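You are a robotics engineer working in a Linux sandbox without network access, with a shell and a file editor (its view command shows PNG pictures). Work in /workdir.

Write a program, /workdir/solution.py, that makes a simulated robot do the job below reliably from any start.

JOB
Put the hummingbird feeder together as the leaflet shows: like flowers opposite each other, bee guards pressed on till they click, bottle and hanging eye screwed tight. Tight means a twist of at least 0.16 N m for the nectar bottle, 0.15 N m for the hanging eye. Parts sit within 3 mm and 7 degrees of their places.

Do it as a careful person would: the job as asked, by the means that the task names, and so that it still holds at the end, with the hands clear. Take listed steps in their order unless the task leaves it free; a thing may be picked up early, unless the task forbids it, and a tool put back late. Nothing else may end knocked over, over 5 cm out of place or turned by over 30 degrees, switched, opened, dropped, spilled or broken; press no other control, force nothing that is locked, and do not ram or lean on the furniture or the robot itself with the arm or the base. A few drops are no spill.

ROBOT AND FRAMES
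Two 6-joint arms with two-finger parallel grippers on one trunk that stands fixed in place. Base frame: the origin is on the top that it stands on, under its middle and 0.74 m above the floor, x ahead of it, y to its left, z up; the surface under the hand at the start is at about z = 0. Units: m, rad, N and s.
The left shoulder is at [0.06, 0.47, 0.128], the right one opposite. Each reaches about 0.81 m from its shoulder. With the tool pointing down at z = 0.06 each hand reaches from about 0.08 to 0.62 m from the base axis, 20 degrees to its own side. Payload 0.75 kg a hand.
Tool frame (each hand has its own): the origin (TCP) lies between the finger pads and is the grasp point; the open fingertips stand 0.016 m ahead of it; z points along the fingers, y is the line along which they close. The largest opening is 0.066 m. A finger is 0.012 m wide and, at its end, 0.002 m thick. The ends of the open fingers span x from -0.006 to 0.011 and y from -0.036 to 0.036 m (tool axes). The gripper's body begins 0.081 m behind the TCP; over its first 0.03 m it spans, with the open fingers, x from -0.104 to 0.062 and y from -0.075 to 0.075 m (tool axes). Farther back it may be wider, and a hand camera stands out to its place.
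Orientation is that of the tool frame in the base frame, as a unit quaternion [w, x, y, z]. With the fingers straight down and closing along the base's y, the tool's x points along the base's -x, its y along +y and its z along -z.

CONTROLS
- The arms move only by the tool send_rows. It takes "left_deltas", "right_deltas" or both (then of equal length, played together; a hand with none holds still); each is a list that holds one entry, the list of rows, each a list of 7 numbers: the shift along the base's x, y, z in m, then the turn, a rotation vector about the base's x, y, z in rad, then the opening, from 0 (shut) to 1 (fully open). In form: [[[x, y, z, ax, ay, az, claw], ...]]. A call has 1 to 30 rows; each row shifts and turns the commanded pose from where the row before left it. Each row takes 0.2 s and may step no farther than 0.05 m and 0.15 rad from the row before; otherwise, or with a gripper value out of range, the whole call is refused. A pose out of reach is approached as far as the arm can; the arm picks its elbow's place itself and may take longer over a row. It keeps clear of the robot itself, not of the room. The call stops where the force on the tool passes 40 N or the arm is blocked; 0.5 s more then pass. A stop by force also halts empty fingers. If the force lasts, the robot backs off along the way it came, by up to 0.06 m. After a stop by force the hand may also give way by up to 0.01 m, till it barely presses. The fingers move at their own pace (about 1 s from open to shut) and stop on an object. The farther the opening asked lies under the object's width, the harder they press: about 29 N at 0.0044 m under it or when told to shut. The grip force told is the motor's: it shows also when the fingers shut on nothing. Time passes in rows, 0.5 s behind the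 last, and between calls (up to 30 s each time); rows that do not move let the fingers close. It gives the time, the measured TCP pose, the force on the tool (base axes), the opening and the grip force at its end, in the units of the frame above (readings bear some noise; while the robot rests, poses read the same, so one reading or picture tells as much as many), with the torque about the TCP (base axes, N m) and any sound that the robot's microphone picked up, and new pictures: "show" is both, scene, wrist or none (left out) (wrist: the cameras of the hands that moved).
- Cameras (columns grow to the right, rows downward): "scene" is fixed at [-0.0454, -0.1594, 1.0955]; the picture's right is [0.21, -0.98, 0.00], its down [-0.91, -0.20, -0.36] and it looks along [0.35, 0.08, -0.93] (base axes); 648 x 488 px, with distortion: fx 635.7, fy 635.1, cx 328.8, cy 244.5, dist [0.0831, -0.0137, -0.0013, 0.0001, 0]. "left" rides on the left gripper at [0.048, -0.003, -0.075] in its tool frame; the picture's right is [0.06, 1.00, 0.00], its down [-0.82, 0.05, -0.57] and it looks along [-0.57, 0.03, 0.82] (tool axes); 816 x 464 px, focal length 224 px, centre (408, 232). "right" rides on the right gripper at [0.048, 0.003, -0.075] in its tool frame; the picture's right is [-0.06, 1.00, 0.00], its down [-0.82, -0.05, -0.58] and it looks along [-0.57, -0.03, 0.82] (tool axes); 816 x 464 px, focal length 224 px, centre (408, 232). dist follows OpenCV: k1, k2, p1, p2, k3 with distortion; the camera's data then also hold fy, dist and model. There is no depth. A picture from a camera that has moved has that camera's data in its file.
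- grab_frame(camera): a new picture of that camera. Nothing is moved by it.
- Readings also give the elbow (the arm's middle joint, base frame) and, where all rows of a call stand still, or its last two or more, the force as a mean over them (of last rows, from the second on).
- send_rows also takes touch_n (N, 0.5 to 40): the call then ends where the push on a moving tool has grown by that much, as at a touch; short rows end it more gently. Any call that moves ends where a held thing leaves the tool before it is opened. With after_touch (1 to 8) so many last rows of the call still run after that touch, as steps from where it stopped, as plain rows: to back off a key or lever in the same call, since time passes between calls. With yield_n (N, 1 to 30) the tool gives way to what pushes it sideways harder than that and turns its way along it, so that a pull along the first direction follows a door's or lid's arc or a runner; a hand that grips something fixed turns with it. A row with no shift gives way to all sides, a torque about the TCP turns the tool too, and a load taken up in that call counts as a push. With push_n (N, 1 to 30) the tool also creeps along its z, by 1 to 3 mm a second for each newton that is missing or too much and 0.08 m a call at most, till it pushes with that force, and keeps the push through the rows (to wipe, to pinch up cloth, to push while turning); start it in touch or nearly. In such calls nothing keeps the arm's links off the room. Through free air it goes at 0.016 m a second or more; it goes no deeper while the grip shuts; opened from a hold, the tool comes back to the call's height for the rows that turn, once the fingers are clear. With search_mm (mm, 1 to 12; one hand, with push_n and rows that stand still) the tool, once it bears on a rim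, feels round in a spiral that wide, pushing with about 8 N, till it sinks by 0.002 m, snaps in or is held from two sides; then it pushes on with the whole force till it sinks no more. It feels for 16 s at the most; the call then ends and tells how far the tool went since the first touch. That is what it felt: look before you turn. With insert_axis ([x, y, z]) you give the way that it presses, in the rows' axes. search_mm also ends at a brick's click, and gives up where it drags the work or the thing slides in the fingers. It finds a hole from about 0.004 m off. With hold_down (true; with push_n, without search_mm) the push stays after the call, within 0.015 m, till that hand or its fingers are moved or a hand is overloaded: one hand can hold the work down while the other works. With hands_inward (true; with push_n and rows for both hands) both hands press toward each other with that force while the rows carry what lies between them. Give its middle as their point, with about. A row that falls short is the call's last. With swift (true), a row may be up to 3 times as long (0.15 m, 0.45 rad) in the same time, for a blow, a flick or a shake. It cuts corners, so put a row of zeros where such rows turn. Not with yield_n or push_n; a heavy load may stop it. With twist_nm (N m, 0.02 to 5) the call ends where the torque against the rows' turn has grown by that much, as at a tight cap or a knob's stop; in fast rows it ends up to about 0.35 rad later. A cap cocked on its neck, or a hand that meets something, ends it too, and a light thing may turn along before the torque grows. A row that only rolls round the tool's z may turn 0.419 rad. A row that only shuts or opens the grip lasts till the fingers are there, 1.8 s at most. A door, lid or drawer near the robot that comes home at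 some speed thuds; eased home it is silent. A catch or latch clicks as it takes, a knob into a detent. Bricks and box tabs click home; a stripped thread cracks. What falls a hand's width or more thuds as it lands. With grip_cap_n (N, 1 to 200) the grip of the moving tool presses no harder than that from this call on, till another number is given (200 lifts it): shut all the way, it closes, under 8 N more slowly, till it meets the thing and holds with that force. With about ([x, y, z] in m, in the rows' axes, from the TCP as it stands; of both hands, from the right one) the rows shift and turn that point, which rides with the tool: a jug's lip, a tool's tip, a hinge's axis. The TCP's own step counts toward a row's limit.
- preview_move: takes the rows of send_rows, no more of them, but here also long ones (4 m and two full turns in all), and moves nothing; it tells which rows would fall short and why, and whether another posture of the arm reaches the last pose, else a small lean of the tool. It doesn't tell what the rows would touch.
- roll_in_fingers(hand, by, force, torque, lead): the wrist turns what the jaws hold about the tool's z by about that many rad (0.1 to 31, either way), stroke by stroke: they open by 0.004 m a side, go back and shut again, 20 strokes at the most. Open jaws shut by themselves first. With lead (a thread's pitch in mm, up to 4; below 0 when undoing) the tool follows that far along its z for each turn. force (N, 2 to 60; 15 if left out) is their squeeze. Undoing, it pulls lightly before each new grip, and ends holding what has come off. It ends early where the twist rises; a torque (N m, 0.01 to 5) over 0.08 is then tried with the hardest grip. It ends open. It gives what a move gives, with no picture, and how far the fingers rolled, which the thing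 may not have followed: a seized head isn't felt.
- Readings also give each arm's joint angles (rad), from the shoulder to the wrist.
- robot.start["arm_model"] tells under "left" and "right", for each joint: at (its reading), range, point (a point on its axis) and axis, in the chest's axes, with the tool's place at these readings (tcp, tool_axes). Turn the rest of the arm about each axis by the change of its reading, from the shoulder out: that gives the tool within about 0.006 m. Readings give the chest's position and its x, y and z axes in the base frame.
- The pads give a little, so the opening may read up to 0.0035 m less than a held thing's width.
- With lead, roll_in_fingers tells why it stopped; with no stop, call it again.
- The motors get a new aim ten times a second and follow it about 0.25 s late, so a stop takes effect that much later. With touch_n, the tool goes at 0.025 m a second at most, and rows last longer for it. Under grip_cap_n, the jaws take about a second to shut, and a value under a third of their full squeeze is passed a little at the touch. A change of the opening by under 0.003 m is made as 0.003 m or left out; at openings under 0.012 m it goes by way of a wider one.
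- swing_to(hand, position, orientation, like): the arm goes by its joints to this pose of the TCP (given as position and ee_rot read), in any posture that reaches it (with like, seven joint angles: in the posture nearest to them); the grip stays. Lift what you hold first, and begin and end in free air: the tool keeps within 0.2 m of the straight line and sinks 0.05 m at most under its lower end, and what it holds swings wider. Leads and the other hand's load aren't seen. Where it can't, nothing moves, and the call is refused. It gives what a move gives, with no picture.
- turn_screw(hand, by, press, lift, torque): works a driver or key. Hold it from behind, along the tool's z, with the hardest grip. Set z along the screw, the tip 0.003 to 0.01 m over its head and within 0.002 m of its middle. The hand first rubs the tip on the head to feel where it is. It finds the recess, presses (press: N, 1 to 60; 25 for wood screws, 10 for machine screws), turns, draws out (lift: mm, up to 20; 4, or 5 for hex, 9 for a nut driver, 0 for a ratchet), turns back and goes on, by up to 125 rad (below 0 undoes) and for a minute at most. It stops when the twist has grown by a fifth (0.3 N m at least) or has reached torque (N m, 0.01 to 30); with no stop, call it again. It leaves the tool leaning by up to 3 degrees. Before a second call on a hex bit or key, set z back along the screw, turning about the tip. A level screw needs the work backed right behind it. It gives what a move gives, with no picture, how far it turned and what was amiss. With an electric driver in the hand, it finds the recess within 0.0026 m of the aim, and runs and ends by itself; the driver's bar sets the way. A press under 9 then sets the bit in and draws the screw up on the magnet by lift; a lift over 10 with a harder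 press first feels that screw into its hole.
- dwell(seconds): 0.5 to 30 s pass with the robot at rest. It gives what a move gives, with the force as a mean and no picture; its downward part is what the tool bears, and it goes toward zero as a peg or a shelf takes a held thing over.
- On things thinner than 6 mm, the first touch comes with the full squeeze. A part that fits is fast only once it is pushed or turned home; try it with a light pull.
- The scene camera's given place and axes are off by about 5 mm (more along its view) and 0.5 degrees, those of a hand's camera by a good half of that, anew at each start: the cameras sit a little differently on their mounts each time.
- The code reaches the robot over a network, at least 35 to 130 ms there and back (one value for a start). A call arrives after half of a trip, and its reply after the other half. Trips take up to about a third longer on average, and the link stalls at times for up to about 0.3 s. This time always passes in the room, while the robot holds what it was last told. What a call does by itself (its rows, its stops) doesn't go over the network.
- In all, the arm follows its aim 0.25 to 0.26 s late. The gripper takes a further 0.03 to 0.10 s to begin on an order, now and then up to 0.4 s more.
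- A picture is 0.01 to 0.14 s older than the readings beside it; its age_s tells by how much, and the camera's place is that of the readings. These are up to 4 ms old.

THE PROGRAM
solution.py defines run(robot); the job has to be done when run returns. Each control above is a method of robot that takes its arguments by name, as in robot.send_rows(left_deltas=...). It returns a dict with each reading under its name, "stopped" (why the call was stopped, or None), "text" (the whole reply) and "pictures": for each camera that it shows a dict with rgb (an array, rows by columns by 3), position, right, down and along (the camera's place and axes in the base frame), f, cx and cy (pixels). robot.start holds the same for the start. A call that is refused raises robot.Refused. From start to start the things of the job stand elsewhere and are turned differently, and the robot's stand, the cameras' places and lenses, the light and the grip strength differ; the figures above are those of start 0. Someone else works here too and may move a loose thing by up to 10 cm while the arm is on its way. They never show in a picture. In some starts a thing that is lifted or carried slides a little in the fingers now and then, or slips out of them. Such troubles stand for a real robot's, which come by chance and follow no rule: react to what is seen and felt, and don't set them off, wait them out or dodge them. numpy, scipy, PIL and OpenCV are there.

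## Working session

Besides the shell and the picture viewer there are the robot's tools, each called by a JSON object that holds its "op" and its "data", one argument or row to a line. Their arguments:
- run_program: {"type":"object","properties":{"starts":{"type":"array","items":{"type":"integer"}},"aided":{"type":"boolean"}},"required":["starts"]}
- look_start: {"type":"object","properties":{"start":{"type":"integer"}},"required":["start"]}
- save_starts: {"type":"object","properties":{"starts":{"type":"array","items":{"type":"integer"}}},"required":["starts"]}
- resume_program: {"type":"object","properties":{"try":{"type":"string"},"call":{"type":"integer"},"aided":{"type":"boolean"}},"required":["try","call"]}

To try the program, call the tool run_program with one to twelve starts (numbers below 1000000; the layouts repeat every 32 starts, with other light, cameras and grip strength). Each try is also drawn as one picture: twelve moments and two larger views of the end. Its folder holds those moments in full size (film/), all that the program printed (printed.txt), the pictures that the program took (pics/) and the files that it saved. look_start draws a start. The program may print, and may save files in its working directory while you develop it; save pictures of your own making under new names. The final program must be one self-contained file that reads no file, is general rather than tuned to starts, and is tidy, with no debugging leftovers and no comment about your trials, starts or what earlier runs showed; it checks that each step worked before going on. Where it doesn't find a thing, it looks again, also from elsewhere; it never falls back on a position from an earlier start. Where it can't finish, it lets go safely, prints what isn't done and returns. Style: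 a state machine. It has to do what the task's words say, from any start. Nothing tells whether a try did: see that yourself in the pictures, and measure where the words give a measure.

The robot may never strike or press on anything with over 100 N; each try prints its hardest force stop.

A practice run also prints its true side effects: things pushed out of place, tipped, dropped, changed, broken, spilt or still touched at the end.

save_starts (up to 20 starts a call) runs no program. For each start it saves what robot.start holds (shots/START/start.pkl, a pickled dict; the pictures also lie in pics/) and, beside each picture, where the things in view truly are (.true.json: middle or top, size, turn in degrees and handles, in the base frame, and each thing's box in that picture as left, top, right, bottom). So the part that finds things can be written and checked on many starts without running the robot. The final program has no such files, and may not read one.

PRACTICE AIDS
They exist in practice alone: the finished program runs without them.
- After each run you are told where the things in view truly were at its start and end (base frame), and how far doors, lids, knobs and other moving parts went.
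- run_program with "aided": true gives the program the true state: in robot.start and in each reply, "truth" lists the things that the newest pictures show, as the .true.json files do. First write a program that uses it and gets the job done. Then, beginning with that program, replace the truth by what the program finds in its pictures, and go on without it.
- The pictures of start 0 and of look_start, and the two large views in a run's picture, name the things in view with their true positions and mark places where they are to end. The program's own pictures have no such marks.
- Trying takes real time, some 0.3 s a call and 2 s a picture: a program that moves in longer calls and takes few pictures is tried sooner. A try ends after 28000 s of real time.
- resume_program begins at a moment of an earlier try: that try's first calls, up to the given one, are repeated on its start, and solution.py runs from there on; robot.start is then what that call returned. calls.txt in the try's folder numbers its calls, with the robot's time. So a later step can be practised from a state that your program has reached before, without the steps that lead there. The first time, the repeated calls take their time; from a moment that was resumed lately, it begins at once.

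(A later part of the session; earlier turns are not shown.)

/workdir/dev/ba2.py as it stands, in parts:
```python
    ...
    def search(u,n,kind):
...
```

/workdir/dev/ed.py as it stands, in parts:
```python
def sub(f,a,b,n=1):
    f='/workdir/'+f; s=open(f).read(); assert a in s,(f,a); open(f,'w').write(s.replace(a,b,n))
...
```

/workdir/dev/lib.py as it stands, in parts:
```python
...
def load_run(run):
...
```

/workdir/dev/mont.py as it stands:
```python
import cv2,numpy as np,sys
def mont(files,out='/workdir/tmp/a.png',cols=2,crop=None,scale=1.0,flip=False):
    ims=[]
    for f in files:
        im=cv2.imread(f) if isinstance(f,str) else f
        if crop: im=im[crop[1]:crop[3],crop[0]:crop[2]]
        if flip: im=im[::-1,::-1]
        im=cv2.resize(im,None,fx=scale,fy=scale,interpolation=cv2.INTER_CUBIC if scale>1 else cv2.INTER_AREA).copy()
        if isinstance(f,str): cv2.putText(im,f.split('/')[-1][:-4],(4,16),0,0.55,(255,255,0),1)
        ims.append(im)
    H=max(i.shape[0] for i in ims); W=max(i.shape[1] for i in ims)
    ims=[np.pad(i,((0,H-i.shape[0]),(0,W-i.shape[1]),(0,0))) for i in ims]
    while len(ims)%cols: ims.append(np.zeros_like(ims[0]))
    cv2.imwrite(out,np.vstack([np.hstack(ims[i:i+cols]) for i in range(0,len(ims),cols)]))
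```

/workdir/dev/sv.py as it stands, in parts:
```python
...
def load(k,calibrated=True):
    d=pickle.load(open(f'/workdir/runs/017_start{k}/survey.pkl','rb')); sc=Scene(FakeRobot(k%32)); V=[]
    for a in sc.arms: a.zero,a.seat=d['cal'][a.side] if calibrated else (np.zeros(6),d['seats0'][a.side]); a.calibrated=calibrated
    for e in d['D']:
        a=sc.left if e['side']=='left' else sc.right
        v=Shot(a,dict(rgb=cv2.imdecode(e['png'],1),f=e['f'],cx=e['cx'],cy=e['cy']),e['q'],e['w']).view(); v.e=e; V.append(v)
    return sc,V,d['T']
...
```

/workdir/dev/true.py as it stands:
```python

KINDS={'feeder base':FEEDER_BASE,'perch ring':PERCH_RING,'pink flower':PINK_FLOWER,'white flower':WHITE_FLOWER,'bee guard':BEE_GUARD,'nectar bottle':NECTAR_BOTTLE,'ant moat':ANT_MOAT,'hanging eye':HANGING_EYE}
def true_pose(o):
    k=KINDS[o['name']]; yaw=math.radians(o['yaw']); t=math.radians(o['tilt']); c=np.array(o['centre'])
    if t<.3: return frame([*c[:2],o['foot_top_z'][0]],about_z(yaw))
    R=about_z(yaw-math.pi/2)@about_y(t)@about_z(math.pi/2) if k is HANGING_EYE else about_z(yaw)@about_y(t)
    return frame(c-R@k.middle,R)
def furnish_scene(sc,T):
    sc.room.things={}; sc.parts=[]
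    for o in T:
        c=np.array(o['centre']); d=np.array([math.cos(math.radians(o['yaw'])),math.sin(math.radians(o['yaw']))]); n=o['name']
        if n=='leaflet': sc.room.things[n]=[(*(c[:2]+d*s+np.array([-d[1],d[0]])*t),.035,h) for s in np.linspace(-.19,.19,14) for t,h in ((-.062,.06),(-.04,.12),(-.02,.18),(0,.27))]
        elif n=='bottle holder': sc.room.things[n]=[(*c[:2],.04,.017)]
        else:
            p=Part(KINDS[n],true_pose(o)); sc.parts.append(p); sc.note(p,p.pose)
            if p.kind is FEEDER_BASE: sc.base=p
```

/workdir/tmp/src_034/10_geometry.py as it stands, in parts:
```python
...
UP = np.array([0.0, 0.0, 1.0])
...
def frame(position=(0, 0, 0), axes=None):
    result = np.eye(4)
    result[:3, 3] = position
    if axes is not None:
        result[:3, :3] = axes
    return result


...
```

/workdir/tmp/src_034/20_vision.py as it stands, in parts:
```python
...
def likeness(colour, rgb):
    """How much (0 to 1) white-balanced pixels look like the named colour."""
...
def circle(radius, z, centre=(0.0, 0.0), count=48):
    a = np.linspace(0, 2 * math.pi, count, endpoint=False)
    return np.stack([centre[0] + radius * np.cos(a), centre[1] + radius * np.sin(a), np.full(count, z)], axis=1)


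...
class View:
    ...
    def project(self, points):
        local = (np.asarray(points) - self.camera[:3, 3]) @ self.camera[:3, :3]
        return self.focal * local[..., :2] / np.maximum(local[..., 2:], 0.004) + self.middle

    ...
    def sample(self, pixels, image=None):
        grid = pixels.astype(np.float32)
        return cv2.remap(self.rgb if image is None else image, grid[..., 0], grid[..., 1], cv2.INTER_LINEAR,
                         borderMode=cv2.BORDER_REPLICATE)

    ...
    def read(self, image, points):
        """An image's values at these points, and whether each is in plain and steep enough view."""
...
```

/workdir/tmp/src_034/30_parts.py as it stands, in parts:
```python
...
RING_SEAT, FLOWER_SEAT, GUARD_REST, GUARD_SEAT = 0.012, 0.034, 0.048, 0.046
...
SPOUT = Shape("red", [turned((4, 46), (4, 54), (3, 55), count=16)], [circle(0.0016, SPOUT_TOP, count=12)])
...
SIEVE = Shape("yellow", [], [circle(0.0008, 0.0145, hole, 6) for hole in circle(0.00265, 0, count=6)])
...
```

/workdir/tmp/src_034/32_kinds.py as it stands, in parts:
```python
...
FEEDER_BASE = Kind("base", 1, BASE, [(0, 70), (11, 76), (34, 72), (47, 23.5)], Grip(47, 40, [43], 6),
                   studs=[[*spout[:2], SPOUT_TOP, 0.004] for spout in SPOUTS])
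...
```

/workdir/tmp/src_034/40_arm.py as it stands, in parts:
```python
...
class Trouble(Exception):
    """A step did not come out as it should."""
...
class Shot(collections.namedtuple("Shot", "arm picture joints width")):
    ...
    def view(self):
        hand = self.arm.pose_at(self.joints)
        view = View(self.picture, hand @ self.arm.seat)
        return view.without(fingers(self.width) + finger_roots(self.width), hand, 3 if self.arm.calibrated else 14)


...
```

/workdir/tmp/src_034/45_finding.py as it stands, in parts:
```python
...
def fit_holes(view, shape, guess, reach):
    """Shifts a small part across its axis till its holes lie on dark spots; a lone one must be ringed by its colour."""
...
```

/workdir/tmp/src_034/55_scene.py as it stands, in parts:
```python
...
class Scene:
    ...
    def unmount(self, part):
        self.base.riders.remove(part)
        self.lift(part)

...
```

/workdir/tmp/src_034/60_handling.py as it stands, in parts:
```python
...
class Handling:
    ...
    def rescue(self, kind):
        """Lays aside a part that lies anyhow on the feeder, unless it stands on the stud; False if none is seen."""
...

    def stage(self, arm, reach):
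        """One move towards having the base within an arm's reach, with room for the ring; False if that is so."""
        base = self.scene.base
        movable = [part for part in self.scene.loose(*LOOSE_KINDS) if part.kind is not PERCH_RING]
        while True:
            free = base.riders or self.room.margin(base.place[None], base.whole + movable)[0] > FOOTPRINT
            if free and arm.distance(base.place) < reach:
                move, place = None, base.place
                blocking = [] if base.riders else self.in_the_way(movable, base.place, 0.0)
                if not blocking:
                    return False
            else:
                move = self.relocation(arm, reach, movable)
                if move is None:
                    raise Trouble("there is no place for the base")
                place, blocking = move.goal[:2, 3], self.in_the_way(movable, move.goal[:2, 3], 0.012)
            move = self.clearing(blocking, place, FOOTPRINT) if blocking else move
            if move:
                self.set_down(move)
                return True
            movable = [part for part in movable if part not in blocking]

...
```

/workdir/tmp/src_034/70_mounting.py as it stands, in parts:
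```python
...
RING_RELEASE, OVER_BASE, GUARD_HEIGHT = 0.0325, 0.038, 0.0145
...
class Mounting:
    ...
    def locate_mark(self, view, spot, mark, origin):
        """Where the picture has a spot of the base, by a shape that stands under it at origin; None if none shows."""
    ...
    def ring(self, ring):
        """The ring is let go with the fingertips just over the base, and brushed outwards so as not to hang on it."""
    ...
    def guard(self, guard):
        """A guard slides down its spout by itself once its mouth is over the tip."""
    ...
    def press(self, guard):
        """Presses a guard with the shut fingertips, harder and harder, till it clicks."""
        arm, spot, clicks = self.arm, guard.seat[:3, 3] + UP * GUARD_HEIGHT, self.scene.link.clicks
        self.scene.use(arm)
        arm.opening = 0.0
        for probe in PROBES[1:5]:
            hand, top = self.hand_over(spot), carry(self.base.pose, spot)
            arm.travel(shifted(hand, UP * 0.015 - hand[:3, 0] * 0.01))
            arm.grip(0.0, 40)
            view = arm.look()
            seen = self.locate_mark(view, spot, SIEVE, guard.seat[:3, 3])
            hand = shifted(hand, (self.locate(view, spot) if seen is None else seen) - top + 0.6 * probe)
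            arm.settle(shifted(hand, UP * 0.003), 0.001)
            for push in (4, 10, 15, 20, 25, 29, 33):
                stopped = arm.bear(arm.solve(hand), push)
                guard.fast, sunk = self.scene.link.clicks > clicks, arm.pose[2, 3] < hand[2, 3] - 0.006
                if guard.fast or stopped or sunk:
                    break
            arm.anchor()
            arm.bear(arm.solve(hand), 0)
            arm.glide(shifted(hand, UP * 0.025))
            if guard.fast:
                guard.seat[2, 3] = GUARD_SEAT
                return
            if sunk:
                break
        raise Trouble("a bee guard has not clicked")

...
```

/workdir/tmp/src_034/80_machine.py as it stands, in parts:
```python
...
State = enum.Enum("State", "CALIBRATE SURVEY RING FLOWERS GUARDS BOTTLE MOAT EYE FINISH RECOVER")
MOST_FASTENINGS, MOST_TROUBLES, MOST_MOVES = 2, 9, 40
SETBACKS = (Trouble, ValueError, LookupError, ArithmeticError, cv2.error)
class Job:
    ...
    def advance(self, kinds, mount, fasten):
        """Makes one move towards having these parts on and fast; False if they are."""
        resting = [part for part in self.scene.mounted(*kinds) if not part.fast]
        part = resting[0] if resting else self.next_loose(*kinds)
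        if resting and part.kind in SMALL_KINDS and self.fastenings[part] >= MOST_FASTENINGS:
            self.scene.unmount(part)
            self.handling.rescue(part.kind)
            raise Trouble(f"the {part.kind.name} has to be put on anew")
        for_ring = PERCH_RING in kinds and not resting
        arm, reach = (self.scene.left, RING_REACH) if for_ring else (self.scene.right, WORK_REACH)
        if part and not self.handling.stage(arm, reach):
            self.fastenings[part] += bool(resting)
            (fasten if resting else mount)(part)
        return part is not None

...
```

```bash
cd /workdir; grep -n "def fit_holes" -A30 src/* | cut -d- -f3- ; cat dev/aid.py dev/full.py dev/gs.py dev/ins.py | head -150; grep -n "^TIP\|^FINGER" src/*
```

```text
src/45_finding.py:109:def fit_holes(view, shape, guess, reach):
    """Shifts a small part across its axis till its holes lie on dark spots; a lone one must be ringed by its colour."""
    light, like = np.log(view.rgb.max(axis=-1) + 15), likeness(shape.colour, view.rgb)
    rims, steps = np.array(shape.holes), np.arange(-reach, reach, 0.0002)
    shifts = np.stack(np.meshgrid(steps, steps, [0.0]), -1).reshape(-1, 1, 3)
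    middles = rims.mean(axis=1, keepdims=True)
    lone, best = len(rims) == 1, (NEVER, None)
    for spin in [0.0] if lone else every(6) / len(rims):
        rings = [(middles + (rims - middles) * size).reshape(-1, 3) @ about_z(spin) for size in (0.55, 1.5)]
        inner, outer = (view.project(carry(guess, shifts + ring)) for ring in rings)
        darker = np.clip(view.sample(outer, light) - view.sample(inner, light), 0.0, 1.0)
        darker *= ~view.marked(view.hidden, outer)
        tinted = (view.sample(outer, like) - view.sample(inner, like)) * lone
        scores = np.mean(np.sqrt(darker) * (0.5 + tinted), axis=1)
        k = np.argmax(scores)
        found = Fit(guess @ frame(shifts[k, 0]), np.mean((darker[k] > 0.12) & (tinted[k] > -0.05)), darker.shape[1])
        best = max(best, (scores[k], found), key=lambda option: option[0])
    return best[1]


def fit_resting(view, kind, guess, reaches=WIDE):
    """Fits a part that rests on the table: its place and heading."""
    shape = kind.shape_at(guess)
    found = fit(view, shape, guess, HIGH_UP if shape is CAP else ON_TABLE, reaches)
    if kind is PERCH_RING:
        found = fit(view, RING, spun_to_spokes(view, found.pose), ON_TABLE, (4, 3, 2))
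    spin = turn_of(found.pose[:3, :3] @ guess[:3, :3].T)[2]
    found.pose = frame([*found.pose[:2, 3], guess[2, 3]], about_z(spin) @ guess[:3, :3])
    return found



import pickle,time,traceback
np.set_printoptions(precision=4, suppress=True, linewidth=200)
LOG=open('log.txt','w'); TXT=open('texts.txt','w'); NCALL=[0]; LINK=[None]; SHOW=[0]; REC=[]; FITS=[]; SHOTS={}
def log(*a): print('#%d'%NCALL[0],*a,file=LOG); LOG.flush()
def mm(v): return (np.asarray(v)*1000).round(1)
NAMES={v:k for k,v in KINDS.items()}
def tp(part,near=None):
    near=part.place if near is None else near
    O=[o for o in LINK[0].reply.get('truth') or [] if o['name']==NAMES[part.kind]]
    if not O: return None
    o=min(O,key=lambda o:norm(np.array(o['centre'][:2])-near[:2])); return 'T(%d %d z%d yaw%d tilt%d)'%(*np.round(np.array(o['centre'][:2])*1000),round(o['foot_top_z'][0]*1000),o['yaw'],o['tilt'])
def hook(cls,name,before=None,after=None):
    f=getattr(cls,name)
    def g(*a,**k):
        if before: before(*a,**k)
        r=f(*a,**k)
        if after: after(r,*a,**k)
        return r
    setattr(cls,name,g)
def _called(r,self,name,**k):
    NCALL[0]+=1; LINK[0]=self
    extra=[l for l in r['text'].split('\n') if not l.startswith(('left_','left j','right_','right j','chest','t:','stops so far'))] if name!='grab_frame' else []
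    side=k.get('hand') or k.get('camera') or ('left' if 'left_deltas' in k else 'right')
    print(f'#{NCALL[0]}',name,{a:(b if 'deltas' not in a else len(b[0])) for a,b in k.items() if a not in('position','orientation','like')},*[self.reply[side+'_'+n] for n in('position','wrist_force','ft_torque','gripper_width','grip_force')],extra,file=TXT); TXT.flush()
    if extra: log('   !',' | '.join(extra)[:230])
hook(Link,'call',after=_called)
hook(Arm,'send',after=lambda r,s,aims,free=True,**o:REC.append(dict(n=NCALL[0],side=s.side,aim=s.aim,q=s.joints,f=s.reading('wrist_force'),m=s.reading('ft_torque'),adrift=s.adrift,free=free,pose=s.pose,lead=s.lead.copy())))
def show(view,items,name):
    im=cv2.resize(np.clip(view.rgb,0,255).astype(np.uint8)[:,:,::-1],None,fx=2,fy=2,interpolation=cv2.INTER_CUBIC)
    for shape,pose in items:
        P,n,r=view.contour(shape,pose)
        for w in view.project(carry(pose,P)): cv2.circle(im,tuple(np.round((w+.5)*16-4).astype(int)),6,(255,255,0),-1,cv2.LINE_AA,3)
    cv2.imwrite(f'o{NCALL[0]:04d}_{name}.jpg',im[:700,300:1332])
_fit=fit
def fit(view,shape,guess,*a,**k):
    f=_fit(view,shape,guess,*a,**k)
    if SHOW[0]:
        FITS.append((NCALL[0],shape.colour,guess,f.pose,f.agreement))
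        name={id(SPOUT):'spout',id(STUD):'stud',id(CLOSE_EYE):'dim',id(CAP):'cap',id(BASE):'base',id(RINGED_BASE):'base'}.get(id(shape),shape.colour)
        show(view,[(shape,f.pose)],name); log('     fit',name,'%.2f/%d'%(f.agreement,f.points),mm(f.pose[:3,3]-guess[:3,3]),np.degrees(turn_of(f.pose[:3,:3]@guess[:3,:3].T)).round(1))
    return f
_fh=fit_holes
def fit_holes(view,shape,guess,reach):
    f=_fh(view,shape,guess,reach); name='spout' if shape is SPOUT else 'sieve'
    if SHOW[0]: FITS.append((NCALL[0],shape.colour,guess,f.pose,f.agreement)); show(view,[(SPOUT if shape is SPOUT else GUARD,f.pose)],name); log('     fit',name,'%.2f/%d'%(f.agreement,f.points),mm(f.pose[:3,3]-guess[:3,3]))
    return f
def _quiet(*a,**k): SHOW[0]=0
def _surveyed(r,sc,views):
    SHOW[0]=1; log('survey',' '.join('%s(%d %d%s)'%(p.kind.name[:3],*p.place*1000,'' if p.upright else ' lying') for p in [sc.base]+sc.parts if p.seat is None))
hook(Scene,'survey',_quiet,_surveyed)
hook(Calibration,'solve',after=lambda r,c:c.tips and log('calibrated',c.arm.side,len(c.sightings),'agree %d cost %.0f'%(r.agreeing,r.cost),mm(c.errors)))
hook(Scene,'calibrate_both',after=lambda r,sc:log('base',mm(sc.base.place),round(math.degrees(heading(sc.base.pose[:3,0]))),tp(sc.base),[mm(a.zero[0]) for a in sc.arms]))
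hook(Handling,'take',lambda h,m:log('TAKE',m.part.kind.name,m.arm.side,mm(m.part.place),'->',mm(m.goal[:3,3]),'tilts',*[round(math.degrees(angle_between((p@m.grasp)[:3,2],-UP))) for p in (m.part.pose,m.goal)]),
     lambda r,h,m:log('  held',mm(m.held[:3,3]-inverse(m.grasp)[:3,3]),'w',m.arm.width,m.arm.reading('grip_force'),tp(m.part)))
hook(Handling,'let_go',lambda h,m,*p:log('  let go',mm((m.arm.pose@m.held)[:3,3]),m.arm.reading('wrist_force')))
hook(Scene,'sight',after=lambda r,sc,a,p:log('  seen',mm(p.place),tp(p)))
hook(Arm,'settle',lambda a,p,*x,**k:setattr(a,'n0',NCALL[0]),lambda r,a,p,*x,**k:log('    settled',NCALL[0]-a.n0,mm((a.pose-p)[:3,3])))
hook(Mounting,'insert',after=lambda r,s,m,*a,**k:log('  in',mm((m.arm.pose@m.held)[:3,3]-r),m.arm.reading('wrist_force')))
hook(Mounting,'release',after=lambda r,s,m,*a:log('  ON',m.part.kind.name,tp(m.part),tp(s.base)))
hook(Arm,'descend',lambda a,h,*x:setattr(a,'p0',(NCALL[0],a.pose,a.joints)),lambda r,a,h,*x:log('    down',NCALL[0]-a.p0[0],mm((a.pose-a.p0[1])[:3,3]),'short',mm((a.pose-h)[2,3]),a.reading('wrist_force')[2]))
hook(Handling,'slipped',lambda h,m:setattr(m,'h0',m.held),lambda r,h,m:log('    slipped',r,mm((m.held-m.h0)[:3,3]),round(math.degrees(angle_between(m.held[:3,2],m.h0[:3,2])))))
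hook(Arm,'bear',after=lambda r,a,q,push,**k:log('    bear',push,mm(a.pose[:3,3]),'roll %.2f lag %.3f'%(a.joints[5],q[5]-a.joints[5]),a.reading('wrist_force'),a.reading('ft_torque')[2],a.width))
hook(Mounting,'catches',after=lambda r,s,m:log('  CATCH',r,tp(m.part)))
hook(Surprise,'__init__',lambda t,*a:log('SURPRISE'))
hook(Trouble,'__init__',lambda t,*a:log('TROUBLE',*a))
ARMS={}
def _shot(r,a): ARMS[a.side]=a; SHOTS[NCALL[0]]=dict(side=a.side,q=r.joints,w=r.width,truth=a.link.reply.get('truth'),**{k:r.picture[k] for k in('f','cx','cy')})
hook(Arm,'shoot',after=_shot)
_run=run
def run(robot):
    try: (EXPERIMENT if 'EXPERIMENT' in globals() else _run)(robot)
    except Exception: log(traceback.format_exc()); print('CRASH')
    finally: pickle.dump(dict(REC=REC,FITS=FITS,SHOTS=SHOTS,CAL={k:(a.zero,a.seat) for k,a in ARMS.items()}),open('rec.pkl','wb')); log('end',time.process_time())
def _lump(r,views,colour,middle,radius,room):
    T=[(o['name'][:5],mm(o['centre']).round(),o['tilt']) for s in list(SHOTS.values())[-6:] for o in s['truth'] or [] if norm(np.array(o['centre'][:2])-middle[:2])<.12 and o['name'][:5] in {'black':['hangi'],'pink':['pink '],'ivory':['white'],'yellow':['bee g'],'green':['ant m']}[colour]]
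    log('LUMP',colour,len(views),len(r),*([mm(r.mean(axis=0)),mm(np.ptp(r,axis=0))] if len(r) else []),*sorted({str(t) for t in T}))
    pickle.dump((middle,colour,room.cylinders(()),[(v.camera,v.focal,v.middle,v.rgb.clip(0,255).astype(np.uint8),v.hidden) for v in views]),open(f'lump{NCALL[0]}.pkl','wb'))
_fl=find_lump
def find_lump(*a):
    r=_fl(*a); _lump(r,*a); return r
hook(Handling,'pinch',after=lambda r,h,c,w:log('PINCH %.1f'%r[0],mm(carry(r[1],TIP)),round(math.degrees(angle_between(r[1][:3,2],-UP))),mm(r[2])))
hook(Handling,'rescue',after=lambda r,h,k:log('RESCUED',r,k.name))

import glob,re,sys,numpy as np
kind=sys.argv[1]; R=[]
for f in sorted(glob.glob('/workdir/runs/%s_start*/log.txt'%sys.argv[2])):
    L=open(f).read().split('\n'); on=False
    for i,l in enumerate(L):
        if 'TAKE' in l: on=kind in l and re.search(r' 55\. *\] tilts',l); st=None
        if on and 'settled' in l: st=l.split('settled')[1]
        if on and ' down ' in l and any('slipped' in x for x in L[i+1:i+12]) and 'in [' not in L[i-1]:
            m=re.search(r'down (\d+) \[(.*)\] short (\S+) (\S+)',l); d=np.array(m[2].split(),float); s=np.array(re.search(r'\[(.*)\]',st)[1].split(),float)
            nxt=next(x for x in L[i+1:] if re.search('  in |settled|TROUBLE| down ',x)); res='retry'
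            if '  in ' in nxt: res='ok' if ' ON ' in next(x for x in L[i+1:] if re.search(' ON |TROUBLE',x)) else 'FAIL'
            R.append((float(m[3]),int(m[1]),float(m[4]),round(float(np.hypot(*(d+s)[:2])),1),round(float(np.hypot(*d[:2])),1),res,f.split('/')[3].replace('start',''),l.split()[0]))
R.sort(); print(len(R),'short pct',np.percentile([r[0] for r in R],[10,50,75,90]),'lat pct',np.percentile([r[3] for r in R],[50,75,90,97]))
for r in R:
    if r[0]>float(sys.argv[3]) or r[5]!='ok': print(*r)
import glob,re,sys,collections,numpy as np
np.set_printoptions(precision=1,suppress=True,linewidth=200)
R=collections.defaultdict(list)
for r in sorted(sum([glob.glob('/workdir/runs/'+p+'_*') for p in sys.argv[1:]],[])):
    L=open(r+'/log.txt').read().split('\n'); take=None
    for i,l in enumerate(L):
        if ' TAKE ' in l: take=re.search('TAKE (.*?) (left|right)',l).group(1); t0=l.split()[0]
        if 'left the tool' in l and 'TROUBLE' in l: print('DROP',r[-12:],take,t0,l.split()[0])
        if '    slipped ' in l:
            dn=[x for x in L[:i] if '   down' in x][-1]; sh,f=map(float,dn.split('short')[1].split())
            ok='  in ' in L[i+1]; nxt=[x for x in L[i+1:i+4] if '   down' in x]
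            s2=float(nxt[0].split('short')[1].split()[0]) if ok and nxt else np.nan
            R[take].append((ok,sh,f,s2,'True' in l))
for k,v in R.items():
    v=np.array(v,float); ok=v[:,0]>0
    print(k,len(v),'miss',(~ok).sum(),'slipped',int(v[:,4].sum()))
    print('   ok short',np.sort(v[ok,1])[-10:],'force',np.sort(v[ok,2])[-8:],'2nd',np.sort(v[ok,3][~np.isnan(v[ok,3])])[-8:])
    print('   miss short',v[~ok,1],'force',v[~ok,2])
src/32_kinds.py:3:TIP = np.array([0.0034, 0.0, 0.0152])
src/35_room.py:9:FINGER = np.array([[x, y, z] for xs, ys, z in [((-2, 8), (2,), 15), ((-7, 11), (8,), 0), ((-12, 14), (15,), -14),
```

```bash
cd /workdir && cat > dev/gw.py <<'E'
import glob,re,sys,pickle,numpy as np
np.set_printoptions(precision=1,suppress=True,linewidth=200)
rows=[]
for r in sorted(sum([glob.glob('/workdir/runs/'+p+'_*') for p in sys.argv[1:]],[])):
    L=open(r+'/log.txt').read().split('\n'); S=pickle.load(open(r+'/rec.pkl','rb'))['SHOTS']; on=False
    for i,l in enumerate(L):
        if ' TAKE ' in l: on='bee guard' in l and re.search(r' 55\. *\] tilts',l); att=0; lean=l.split('tilts')[1]
        if on and '    slipped ' in l:
            att+=1; n=int(l.split()[0][1:]); dn=[x for x in L[:i] if '   down' in x][-1]; sh,f=map(float,dn.split('short')[1].split())
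            sv=[x for x in L[i-3:i] if 'fit sieve' in x]; d=np.array(re.search(r'\[(.*)\]',sv[-1])[1].split(),float) if sv else np.zeros(3)
            G=[o for o in S[n]['truth'] if o['name'].startswith('bee') and 0.047<o['foot_top_z'][0]<0.07] if n in S else []
            tilt=max([o['tilt'] for o in G],default=-1); z=max([o['foot_top_z'][0] for o in G],default=0)
            ok='  in ' in L[i+1]; res='retry'
            if ok: res='ok' if ' ON ' in next(x for x in L[i+1:] if re.search(' ON |TROUBLE',x)) else 'FAIL'
            elif 'TROUBLE' in L[i+1]: res='trouble'
            rows.append((r.split('/')[-1].replace('start',''),n,att,lean,sh,f,round(float(np.hypot(*d[:2])),1),tilt,round(z*1000,1),res))
print(len(rows),'first-try ok',sum(r[2]==1 and r[-1]=='ok' for r in rows),'of',sum(r[2]==1 for r in rows))
ok=np.array([r[4:9] for r in rows if r[2]==1 and r[-1]=='ok'],float)
for k,nm in enumerate('short force drift tilt z'.split()): print(nm,np.percentile(ok[:,k],[5,50,90,97,100]))
for r in rows:
    if r[2]>1 or r[-1]!='ok' or r[6]>=0.9 or r[7]>7: print(*r)
E
python3 dev/gw.py 029 031 033 034 035
```

```text
299 first-try ok 193 of 235
short [-3.  -0.2  0.8  0.9  1.3]
force [ 4.1  5.6  9.2 13.5 17.6]
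drift [0.1 0.1 0.5 0.9 1.3]
tilt [-1.  0.  1.  5.  8.]
z [ 0. 49. 51. 53. 55.]
029_129 264 1  0 0 3.2 18.9 0.1 0 54.0 retry
029_129 272 2  0 0 3.5 12.4 0.1 0 53.0 retry
029_129 282 3  0 0 4.8 21.3 0.1 1 55.0 retry
029_129 288 4  0 0 0.8 6.1 0.1 1 51.0 ok
029_129 378 1  0 0 4.5 21.5 0.3 0 54.0 retry
029_129 389 2  0 0 -0.5 5.8 0.1 2 48.0 ok
029_136 310 1  0 0 1.6 16.2 0.9 -1 0 retry
029_136 319 2  0 0 2.0 11.4 1.1 -1 0 retry
029_136 325 3  0 0 7.3 19.4 1.3 10 51.0 retry
029_136 333 4  0 0 1.0 9.7 0.1 -1 0 ok
029_143 263 1  0 0 1.6 16.5 0.4 6 54.0 retry
029_143 271 2  0 0 0.9 8.9 0.6 6 53.0 ok
029_143 366 1  0 0 1.9 15.2 0.4 1 53.0 retry
029_143 372 2  0 0 -0.5 6.2 0.3 1 50.0 ok
029_144 323 1  0 0 0.1 15.1 1.2 -1 0 ok
029_145 270 1  0 0 3.1 14.5 0.4 3 53.0 retry
029_145 278 2  0 0 0.1 5.8 0.4 3 49.0 ok
029_147 245 1  0 0 2.2 18.1 0.1 1 53.0 retry
029_147 253 2  0 0 0.5 4.5 0.1 1 51.0 ok
031_148 284 1  0 0 3.2 20.0 0.1 1 54.0 retry
031_148 291 2  0 0 -1.0 4.8 0.1 1 49.0 ok
031_151 333 1  0 0 5.5 15.3 1.3 10 52.0 retry
031_151 340 2  0 0 0.4 12.0 0.1 -1 0 ok
031_154 280 1  0 0 1.8 17.2 0.1 2 55.0 retry
031_154 294 2  0 0 -3.8 10.8 0.3 -1 0 ok
031_155 257 1  0 0 -0.3 4.7 0.9 0 48.0 ok
031_155 385 1  0 0 0.8 1.3 1.1 -1 0 ok
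031_157 323 1  0 0 1.7 14.0 0.5 5 53.0 retry
031_157 331 2  0 0 0.8 13.5 0.7 7 52.0 ok
031_158 315 1  0 0 0.4 14.2 0.3 5 54.0 FAIL
031_158 555 1  0 0 0.8 10.2 0.1 3 54.0 FAIL
031_158 785 1  0 0 2.0 16.4 0.3 2 54.0 retry
031_158 794 2  0 0 0.8 12.2 0.6 5 53.0 ok
031_164 203 1  0 0 -1.9 5.6 1.2 -1 0 ok
031_164 265 1  0 0 4.4 15.0 0.3 2 53.0 retry
031_164 274 2  0 0 -1.3 11.3 1.5 -1 0 ok
031_167 186 1  0 0 6.1 20.1 0.1 1 55.0 retry
031_167 197 2  0 0 0.6 5.4 0.1 0 49.0 ok
033_204 271 1  0 0 3.5 18.5 0.1 2 54.0 retry
033_204 281 2  0 0 1.9 14.9 0.4 4 53.0 retry
033_204 291 3  0 0 1.1 12.9 0.4 5 52.0 ok
033_206 329 1  0 0 2.9 12.5 0.1 0 55.0 retry
033_206 338 2  0 0 -3.8 5.2 0.1 0 48.0 ok
033_209 274 1  0 0 5.4 18.6 0.1 1 55.0 retry
033_209 280 2  0 0 -0.7 6.0 0.1 1 49.0 ok
033_209 307 1  0 0 3.1 16.9 0.1 2 53.0 retry
033_209 320 2  0 0 3.9 14.6 0.3 3 53.0 retry
033_209 331 3  0 0 0.7 5.8 0.3 3 51.0 ok
033_211 236 1  0 0 -2.3 5.2 0.6 8 48.0 ok
033_213 227 1  0 0 2.6 15.0 1.1 7 52.0 retry
033_213 234 2  0 0 5.3 16.5 0.1 7 55.0 retry
033_213 240 3  0 0 1.0 5.7 0.1 8 50.0 ok
033_213 296 1  0 0 4.3 12.4 0.4 3 53.0 retry
033_213 303 2  0 0 -0.2 6.7 0.4 -1 0 ok
034_207 299 1  0 0 1.5 18.4 0.5 5 52.0 retry
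034_207 306 2  0 0 -0.7 4.7 0.5 6 49.0 ok
034_218 220 1  0 0 3.9 17.4 0.1 1 53.0 retry
034_218 229 2  0 0 2.0 14.8 0.1 1 53.0 retry
034_218 238 3  0 0 2.3 19.5 0.1 1 54.0 retry
034_218 244 4  0 0 0.4 5.6 0.1 1 51.0 ok
034_218 274 1  0 0 3.2 9.7 0.1 1 54.0 retry
034_218 283 2  0 0 -4.2 11.0 0.1 -1 0 ok
034_218 341 1  0 0 3.1 16.7 0.9 9 52.0 retry
034_218 348 2  0 0 0.3 5.8 0.9 9 50.0 ok
034_219 343 1  0 0 4.1 19.4 0.3 0 53.0 retry
034_219 351 2  0 0 4.5 14.8 0.3 0 53.0 retry
034_219 359 3  0 0 5.1 13.3 0.3 1 54.0 retry
034_219 366 4  0 0 -1.5 3.7 0.3 -1 0 ok
034_219 398 1  0 0 -1.4 11.3 0.9 -1 0 retry
034_219 406 2  0 0 -0.0 15.1 1.5 -1 0 retry
034_219 413 3  0 0 6.6 24.0 0.3 16 54.0 retry
034_219 420 4  0 0 7.0 22.3 0.3 17 54.0 retry
034_219 428 5  0 0 6.3 20.3 0.3 16 54.0 retry
034_219 434 6  0 0 7.0 22.2 0.3 16 54.0 trouble
034_219 531 1  0 0 3.5 15.6 0.1 0 53.0 retry
034_219 542 2  0 0 -0.3 6.6 0.1 0 49.0 ok
034_220 249 1  0 0 1.5 14.4 0.5 7 52.0 retry
034_220 257 2  0 0 -1.7 5.3 0.5 7 48.0 ok
034_220 319 1  0 0 1.3 18.0 0.9 10 52.0 retry
034_220 326 2  0 0 0.8 9.2 1.2 12 50.0 ok
034_221 322 1  0 0 0.8 13.0 1.1 11 52.0 retry
034_221 328 2  0 0 0.6 6.5 1.1 14 49.0 ok
034_223 374 1  0 0 3.1 17.3 0.1 2 53.0 retry
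034_223 383 2  0 0 2.3 17.5 0.5 9 51.0 retry
034_223 389 3  0 0 -0.2 5.9 0.5 9 48.0 ok
034_223 420 1  0 0 4.0 11.7 0.3 1 53.0 retry
034_223 429 2  0 0 3.9 16.4 0.3 1 53.0 retry
034_223 437 3  0 0 4.0 13.3 0.3 2 53.0 retry
034_223 444 4  0 0 -0.8 7.0 0.9 -1 0 ok
034_224 314 1  0 0 -3.0 11.2 1.1 -1 0 ok
034_225 295 1  0 0 3.1 19.6 0.3 1 53.0 retry
034_225 305 2  0 0 3.1 14.2 0.3 1 53.0 retry
034_225 314 3  0 0 3.5 14.0 0.3 1 53.0 retry
034_225 322 4  0 0 0.1 5.6 0.3 1 50.0 ok
035_229 266 1  0 0 4.3 13.0 0.1 1 55.0 retry
035_229 275 2  0 0 3.4 18.8 0.1 3 53.0 retry
035_229 283 3  0 0 3.4 13.1 0.3 4 53.0 retry
035_229 291 4  0 0 0.1 5.6 0.3 4 49.0 ok
035_230 239 1  0 0 4.1 13.9 0.1 1 54.0 retry
035_230 245 2  0 0 0.9 5.1 0.1 1 50.0 ok
035_231 248 1  0 0 -0.9 13.0 1.3 -1 0 ok
035_232 342 1  0 0 4.4 14.2 0.1 1 53.0 retry
035_232 350 2  0 0 -2.0 10.9 0.1 -1 0 ok
035_233 291 1  0 0 2.5 15.5 0.1 1 53.0 retry
035_233 300 2  0 0 2.6 21.2 0.1 1 53.0 retry
035_233 309 3  0 0 3.3 17.7 0.1 1 53.0 retry
035_233 317 4  0 0 -2.3 3.6 0.1 2 48.0 ok
035_234 203 1  0 0 0.8 12.5 0.7 8 51.0 ok
035_234 269 1  0 0 2.4 16.6 0.7 8 53.0 retry
035_234 275 2  0 0 0.7 5.3 0.7 9 50.0 ok
035_235 241 1  0 0 0.3 5.3 0.9 0 48.0 ok
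035_236 279 1  0 0 2.3 15.4 1.3 14 51.0 retry
035_236 285 2  0 0 0.4 5.2 0.1 14 49.0 ok
035_237 320 1  0 0 3.0 19.9 0.1 1 53.0 retry
035_237 326 2  0 0 0.1 4.2 0.1 1 50.0 ok
```

```bash
cd /workdir && sed -n 55,135p src/32_kinds*; grep -n "def travel" -A42 src/40_arm* | cut -d- -f2-; cat dev/e15.py; cat dev/ed.py
```

```text
FEEDER_BASE = Kind("base", 1, BASE, [(0, 70), (11, 76), (34, 72), (47, 23.5)], Grip(47, 40, [43], 6),
                   studs=[[*spout[:2], SPOUT_TOP, 0.004] for spout in SPOUTS])
PERCH_RING = Kind("perch ring", 1, RING, [(0, 78), (3, 100), (12, 78)],
                  Grip(3.9, 40, [9], 3.5, every(8, math.pi / 8), 76.2))
PINK_FLOWER, WHITE_FLOWER = (Kind(f"{colour} flower", 2, FLOWERS[colour], [(0, 10.5), (12, 18)],
                                  Grip(35, 25, [8.6], 5.6, every(10, math.pi / 2)), halfway=1.25)
                             for colour in ("pink", "white"))
BEE_GUARD = Kind("bee guard", 4, GUARD, [(0, 7.85), (11, 7.85), (14.5, 4.2)], Grip(15.7, 40, [7], 5), slack=0.28)
NECTAR_BOTTLE = Kind("bottle", 1, CAP,
                     [(0, 18), (17, 23), (48, 29), (70, 29), (91, 29), (112, 29), (122, 23), (141, 3.5)],
                     Grip(58, 40, [100], 14, on_axis=True), Grip(58, 40, [80, 100, 60], 9), WHOLE_BOTTLE)
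ANT_MOAT = Kind("ant moat", 1, MOAT, [(0, 23.4), (17.2, 27.7)], Grip(55.4, 15, [16], 10))
HANGING_EYE = Kind("hanging eye", 1, EYE, [(0, 11.4), (11.5, 11.4), (30.7, 17.5), (48, 5)],
                   Grip(22.8, 40, [6.5], 4.5, every(2)), Grip(35, 25, [30.7], 2.5, every(2, math.pi / 2)), slack=0.28)
LOOSE_KINDS = (PERCH_RING, NECTAR_BOTTLE, ANT_MOAT, PINK_FLOWER, WHITE_FLOWER, BEE_GUARD, HANGING_EYE)
ON_SPOUTS = (PINK_FLOWER, WHITE_FLOWER, BEE_GUARD)
STEPS = [(PERCH_RING,), (PINK_FLOWER, WHITE_FLOWER), (BEE_GUARD,), (NECTAR_BOTTLE,), (ANT_MOAT,), (HANGING_EYE,)]
SMALL_KINDS = (*ON_SPOUTS, ANT_MOAT, HANGING_EYE)
RESTS = {PERCH_RING: [UP * RING_SEAT], NECTAR_BOTTLE: [UP * (BOTTLE_SEAT + 0.009)], ANT_MOAT: [UP * MOAT_SEAT],
         HANGING_EYE: [UP * (EYE_SEAT + 0.004)], BEE_GUARD: [spout + UP * GUARD_REST for spout in SPOUTS],
         **dict.fromkeys((PINK_FLOWER, WHITE_FLOWER), [spout + UP * FLOWER_SEAT for spout in SPOUTS])}
FEEDER_GRIP, EYE_RING_GRIP = Grip(58, 40, [134], 14, on_axis=True), Grip(7, 40, [42], 18, every(2), on_axis=True)


class Part:
    """One part; seat is its pose in the base's axes once it is on, and it is fast once that is checked."""

    def __init__(self, kind, pose):
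        self.kind, self.pose, self.seat, self.fast = kind, pose, None, False
        self.riders, self.views = [], []

    @property
    def upright(self):
        return self.pose[2, 2] > 0.9

    @property
    def shape(self):
        return self.kind.shape_at(self.pose)

    @property
    def close_shape(self):
        """Its looks in the hand or on the feeder."""
        return CLOSE_EYE if self.kind is HANGING_EYE else self.shape

    @property
    def grip(self):
        if self.kind is HANGING_EYE and self.seat is not None:
            return EYE_RING_GRIP
        if any(rider.kind is NECTAR_BOTTLE for rider in self.riders):
            return FEEDER_GRIP
        return self.kind.grip if self.upright else self.kind.lying_grip

    @property
    def place(self):
        return carry(self.pose, self.kind.middle)[:2]

    @property
    def whole(self):
        return [self] + self.riders

    @property
    def hull(self):
        return np.vstack([self.kind.hull] + [carry(rider.seat, rider.kind.hull) for rider in self.riders])

    def overlap(self, grasp):
        """How far the hand must back off from a grasp to have its fingertips clear of the part."""
        skin = carry(inverse(grasp), np.vstack([self.kind.skin, self.hull]))
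        return TIP[2] - skin[np.hypot(skin[:, 0], skin[:, 1]) < 0.035, 2].min() + 0.012
241:    def travel(self, pose):
        """Goes through free air to the pose."""
        self.anchor()
        *vias, goal = self.route(self.solve(pose))
        self.must(self.through(vias + [self.led(goal, goal - (vias[-1] if vias else self.joints))]))

    def line(self, pose, step):
        """The commanded joints for a straight way from here to the pose."""
        start, now = self.pose, self.joints
        shift, twist = pose[:3, 3] - start[:3, 3], turn_of(pose[:3, :3] @ start[:3, :3].T)
        count = 1 + int(max(norm(shift) / step, norm(twist) / 0.1))
        path = [now] + [self.solve(frame(start[:3, 3] + shift * k / count, turn(twist * k / count) @ start[:3, :3]))
                        for k in range(1, count + 1)]
        moving, slack = np.ptp(path, axis=0) > 0.002, self.slack(now)
        aims = [self.led(now, path[1] - now)] + [self.led(b, b - a) for a, b in zip(path, path[1:])]
        return self.through([np.where(moving, aim, slack) for aim in aims])

    def glide(self, pose, step=0.006):
        self.must(self.line(pose, step))

    def drops(self, q):
        """How far the tool sinks for each joint's turn (m per rad)."""
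        return np.array([(self.forward(q) - self.forward(q + 1e-6 * step))[2, 3] / 1e-6 for step in np.eye(6)])

    def descend(self, pose, step, slack=0.001, give=0.007):
        """Goes straight down to the pose; where the tool is held up, the command ends about give beyond it."""
        self.must(self.line(pose, step), free=False)
        for extra in np.arange(0.0, give, 0.002):
            if not slack < self.pose[2, 3] - pose[2, 3] < give - extra:
                break
            nudge = SHOULDER * 0.001 / self.drops(self.joints)[1]
            self.must([self.aim + nudge, self.aim + 2 * nudge], free=False)

    def settle(self, pose, within=0.0007, tries=6, back=UP * 0.012, point=(0, 0, 0)):
        """Backs off and comes up again, each joint from the same side, till a point in the hand lands at the pose."""
        goal = self.solve(pose)
        run = goal - self.solve(shifted(pose, back))
        way = np.where(run < -0.001, -1.0, 1.0)
        run = way * np.maximum(np.abs(run), 0.012)
        for attempt in range(tries):
            aims = [self.led(goal - run, -way)] * 2 + [self.led(goal - run * k / 5, way) for k in range(5, -1, -1)]
            self.must(self.through(aims), free=False)
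            for j in range(6):

_ins=Mounting.insert; DROPPED=set(); RNG=np.random.default_rng()
def _insert(self,move,spot,*a,**k):
    kind=move.part.kind; key='flower' if 'flower' in kind.name else kind.name
    n=len(self.scene.mounted(PINK_FLOWER,WHITE_FLOWER)) if key=='flower' else len(self.scene.mounted(kind))
    if kind in (PINK_FLOWER,WHITE_FLOWER,BEE_GUARD,HANGING_EYE) and key not in DROPPED and (kind is HANGING_EYE or RNG.uniform()<1/(4-n)):
        DROPPED.add(key); ang=RNG.uniform(0,6.28); r=RNG.uniform(0.008,0.016 if kind is HANGING_EYE else 0.025)
        arm=move.arm; arm.travel(move.hand_for(carry(self.base.pose,spot)+UP*0.012+r*about_z(ang)[:,0]))
        arm.grip(move.grip.opening); self.handling.carrying=None; arm.shoot(); log('DROPPED',kind.name,round(r*1000),tp(move.part,self.base.place))
        raise Trouble('dropped')
    return _ins(self,move,spot,*a,**k)
Mounting.insert=_insert
def sub(f,a,b,n=1):
    f='/workdir/'+f; s=open(f).read(); assert a in s,(f,a); open(f,'w').write(s.replace(a,b,n))
def between(f,a,b,new):
    f='/workdir/'+f; s=open(f).read(); i=s.index(a); j=s.index(b,i) if b else len(s); open(f,'w').write(s[:i]+new+s[j:])
```

```bash
cd /workdir && cat > tmp/p.py <<'E'
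exec(open('/workdir/dev/ed.py').read())
import glob
F={f.split('/')[-1][:2]:'src/'+f.split('/')[-1] for f in glob.glob('/workdir/src/*.py')}
sub(F['60'],'''    def stage(self, arm, reach):
''','''    def withdraw(self, part):
        """Gives up a part that is not on its place; unless it lies on the feeder, it may have fallen under the ring."""
        self.scene.unmount(part)
        if not self.rescue(part.kind):
            self.hiders.sort(key=lambda kind: kind is not FEEDER_BASE)
        raise Trouble(f"the {part.kind.name} has to be put on anew")

    def stage(self, arm, reach):
''')
sub(F['80'],'''            self.scene.unmount(part)
            self.handling.rescue(part.kind)
            raise Trouble(f"the {part.kind.name} has to be put on anew")
''','''            self.handling.withdraw(part)
''')
sub(F['80'],'2, 9, 40','2, 15, 50')
sub(F['70'],'''            seen = self.locate_mark(view, spot, SIEVE, guard.seat[:3, 3])
''','''            seen = self.locate_mark(view, spot, SIEVE, guard.seat[:3, 3])
            if seen is None and self.locate_mark(view, spot, SPOUT, spot * [1, 1, 0]) is not None:
                self.handling.withdraw(guard)
''')
E
python3 tmp/p.py; diff -r src tmp/src_034; grep -n "def route" -A36 src/40_arm* | cut -d- -f2-; grep -n "^SPOUT " src/*; awk 'length>120' src/*.py
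```

```text
diff -r src/60_handling.py tmp/src_034/60_handling.py
226,232d225
<     def withdraw(self, part):
<         """Gives up a part that is not on its place; unless it lies on the feeder, it may have fallen under the ring."""
<         self.scene.unmount(part)
<         if not self.rescue(part.kind):
<             self.hiders.sort(key=lambda kind: kind is not FEEDER_BASE)
<         raise Trouble(f"the {part.kind.name} has to be put on anew")
< 
diff -r src/70_mounting.py tmp/src_034/70_mounting.py
236,237d235
<             if seen is None and self.locate_mark(view, spot, SPOUT, spot * [1, 1, 0]) is not None:
<                 self.handling.withdraw(guard)
diff -r src/80_machine.py tmp/src_034/80_machine.py
6c6
< MOST_FASTENINGS, MOST_TROUBLES, MOST_MOVES = 2, 15, 50
---
> MOST_FASTENINGS, MOST_TROUBLES, MOST_MOVES = 2, 9, 40
49c49,51
<             self.handling.withdraw(part)
---
>             self.scene.unmount(part)
>             self.handling.rescue(part.kind)
>             raise Trouble(f"the {part.kind.name} has to be put on anew")
209:    def route(self, goal):
        """Joint waypoints to the goal that keep clear of things, as direct as may be."""
        def gap(q):
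            return self.room.gap(self.outline(self.pose_at(q)))

        def wanted(q):
            return min(0.03, *(there - 0.002 + 0.05 * norm(q - end) for end, there in ends))

        start = self.joints
        ends, best = [(end, gap(end)) for end in (start, goal)], (-1.0, [goal])
        for vias in self.detours(start, goal):
            path = [start] + vias + [goal]
            legs = [np.linspace(a, b, 3 + int(np.abs(b - a).max() / 0.06)) for a, b in zip(path, path[1:])]
            slack = min(gap(q) - wanted(q) for q in np.vstack(legs))
            if slack >= 0:
                return path[1:]
            best = max(best, (slack, path[1:]), key=lambda option: option[0])
        if best[0] < -0.02:
            raise Trouble(f"the {self.side} arm has no free way")
        return best[1]

    def through(self, waypoints, step=0.04):
        aims = [self.aim]
        for q in waypoints:
            aims += self.steps(aims[-1], q, step)
        return aims[1:]

    def must(self, aims, **options):
        stopped = self.send(aims, **options)
        if stopped:
            raise Trouble(f"the {self.side} arm was stopped: {stopped}")

    def travel(self, pose):
        """Goes through free air to the pose."""
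        self.anchor()
        *vias, goal = self.route(self.solve(pose))
        self.must(self.through(vias + [self.led(goal, goal - (vias[-1] if vias else self.joints))]))
src/30_parts.py:22:SPOUT = Shape("red", [turned((4, 46), (4, 54), (3, 55), count=16)], [circle(0.0016, SPOUT_TOP, count=12)])
```

```bash
cd /workdir && cat > dev/bs.py <<'E'
# how often is the sieve unseen at a press, and would the bare-spout test fire on a guard that is there?
exec(open('/workdir/dev/lib.py').read())
import re
tot=0; res=[]
for r in sorted(sum([glob.glob('/workdir/runs/'+p+'_*') for p in sys.argv[1:]],[])):
    L=open(r+'/log.txt').read().split('\n'); run=r.split('/')[-1]; ns=[]
    for i,l in enumerate(L):
        if '    bear 4 ' in l:
            sv=[x for x in L[max(i-40,0):i] if 'fit sieve' in x]
            if sv: ns.append((int(sv[-1].split()[0][1:]),float(re.search(r'sieve (\S+)/',sv[-1])[1])))
    if not ns: continue
    sc,d,shot=load_run(run)
    for n,ag in ns:
        F=[f for f in d['FITS'] if f[0]==n and f[1]=='yellow']
        if not F or n not in d['SHOTS']: continue
        guess=F[-1][2]; v=shot(n).view()
        f=fit_holes(v,SPOUT,guess@frame(-UP*GUARD_REST),0.006); res.append((round(f.agreement,2),ag,run,n))
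a=np.array([r[:2] for r in res]); print(len(a),'spout agreement on guards',np.percentile(a[:,0],[50,90,100]),'>=0.7:',(a[:,0]>=0.7).sum(),'sieve<0.7:',(a[:,1]<0.7).sum())
print([r for r in res if r[1]<0.8])
E
timeout 560 python3 dev/bs.py 033 034 035
```

```text
142 spout agreement on guards [1. 1. 1.] >=0.7: 142 sieve<0.7: 0
[]
```

```bash
cd /workdir && grep -n "def likeness" -A24 src/20_vision* | cut -d- -f2-; grep -n "def sample" -A8 src/20_vision* | cut -d- -f2-; grep -n "def looks_pink" -A12 src/*.py | cut -d- -f3-
cat > dev/bs.py <<'E'
exec(open('/workdir/dev/lib.py').read())
import re
def cover(view,top):
    uv=view.project(top+np.vstack([circle(r,0.0,count=12) for r in (0.003,0.006)]))
    return view.sample(uv,likeness('yellow',view.rgb))
P=[];N=[];NS=[]
for r in sorted(sum([glob.glob('/workdir/runs/'+p+'_*') for p in sys.argv[1:]],[])):
    L=open(r+'/log.txt').read().split('\n'); run=r.split('/')[-1]; ns=[]; fl=[]
    for i,l in enumerate(L):
        if '    bear 4 ' in l:
            sv=[x for x in L[max(i-40,0):i] if 'fit sieve' in x]
            if sv: ns.append(int(sv[-1].split()[0][1:]))
        if '  ON ' in l and 'flower' in l: fl.append(int(l.split()[0][1:]))
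    sc,d,shot=load_run(run)
    for n in ns:
        F=[f for f in d['FITS'] if f[0]==n and f[1]=='yellow']
        if F and n in d['SHOTS']: P.append((np.median(cover(shot(n).view(),F[-1][2][:3,3]+UP*GUARD_HEIGHT)),run,n))
    for n in fl:
        F=[f for f in d['FITS'] if f[0]==n and f[1] in('pink','ivory')]
        if F and n in d['SHOTS']:
            v=shot(n).view(); seat=F[-1][2][:3,3]+UP*(GUARD_REST-FLOWER_SEAT)
            N.append((np.median(cover(v,seat+UP*GUARD_HEIGHT)),run,n)); NS.append(fit_holes(v,SIEVE,frame(seat),0.006).agreement)
P.sort();N.sort()
print(len(P),np.percentile([p[0] for p in P],[0,5,50,100]),P[:4]); print(len(N),np.percentile([p[0] for p in N],[0,50,90,95,100]),N[-4:]); print('sieve on bare',np.percentile(NS,[50,75,90,100]),np.mean(np.array(NS)>=0.7))
E
timeout 560 python3 dev/bs.py 033 034 035
```

```text
23:def likeness(colour, rgb):
    """How much (0 to 1) white-balanced pixels look like the named colour."""
    warm, sallow, bright = tints(rgb)
    if colour == "red":
        return ramp(warm - 0.5 * np.abs(sallow), 0.13, 0.33)
    if colour == "green":
        return ramp(warm, 0.02, -0.14)
    if colour == "yellow":
        return ramp(sallow - 0.7 * np.abs(warm), 0.17, 0.33)
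    if colour == "pink":
        pale = ramp(rosiness(rgb), 0.03, 0.1) * ramp(warm, 0.19, 0.14) * ramp(bright, 100, 140)
        return np.maximum(ramp(sallow, 0.02, -0.04) * ramp(warm, 0.55, 0.42) * ramp(warm, 0.05, 0.15), pale)
    if colour == "ivory":
        return ramp(np.abs(sallow), 0.115, 0.06) * ramp(np.abs(warm - 0.06), 0.25, 0.12) * ramp(bright, 70, 110)
    if colour == "white":
        return ramp(np.abs(warm) + np.abs(sallow), 0.17, 0.08) * ramp(bright, 70, 110)
    if colour == "glossy red":
        glare = ramp(sallow - 0.15 * warm, 0.05, 0.02) * ramp(bright, 175, 205) * ramp(warm, 0.0, 0.03)
        return np.maximum(likeness("red", rgb), glare)
    if colour == "glass":
        return np.maximum(ramp(np.abs(sallow), 0.13, 0.05) * ramp(bright, 70, 110), likeness("red", rgb))
    if colour == "dark":
        return ramp(bright, 150, 90)
    if colour == "dim":
        return ramp(bright, 150, 90) * ramp(warm, -0.12, -0.02) * ramp(warm, 0.4, 0.25)
101:    def sample(self, pixels, image=None):
        grid = pixels.astype(np.float32)
        return cv2.remap(self.rgb if image is None else image, grid[..., 0], grid[..., 1], cv2.INTER_LINEAR,
                         borderMode=cv2.BORDER_REPLICATE)

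    def marked(self, mask, pixels):
        """Whether pixels lie in the mask or outside of the picture."""
        whole = np.round(pixels).astype(int)
        inside = np.clip(whole, 0, self.size - 1)
src/45_finding.py:178:def looks_pink(sights):
    """Whether a flower is pink, over all its weighted views and poses, since glare may bleach it in some."""
    petals = circle(0.01, 0.012)
    tops = ((weight, view.sample(view.project(carry(pose, petals))[None])) for weight, view, pose in sights)
    return sum(weight * (np.median(rosiness(top)) - 0.095) for weight, top in tops) > 0


def support(views, part):
    """How far the pictures that should show a part bear it out, and the part as the best of them has it.

    A plain picture from right above outweighs the slanting ones, in which glare may hide the part.
    """
    total, overhead, sights = 0.0, NEVER, []
142 [0.8449 1.     1.     1.    ] [(np.float32(0.84491265), '033_start212', 248), (np.float32(0.9848217), '033_start206', 270), (np.float32(0.9974612), '033_start205', 341), (np.float32(1.0), '033_start196', 209)]
143 [0. 0. 0. 0. 0.] [(np.float32(0.0), '035_start237', 125), (np.float32(0.0), '035_start237', 178), (np.float32(0.0), '035_start237', 199), (np.float32(0.0), '035_start237', 218)]
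sieve on bare [0.4167 0.4722 0.5    0.6111] 0.0
```

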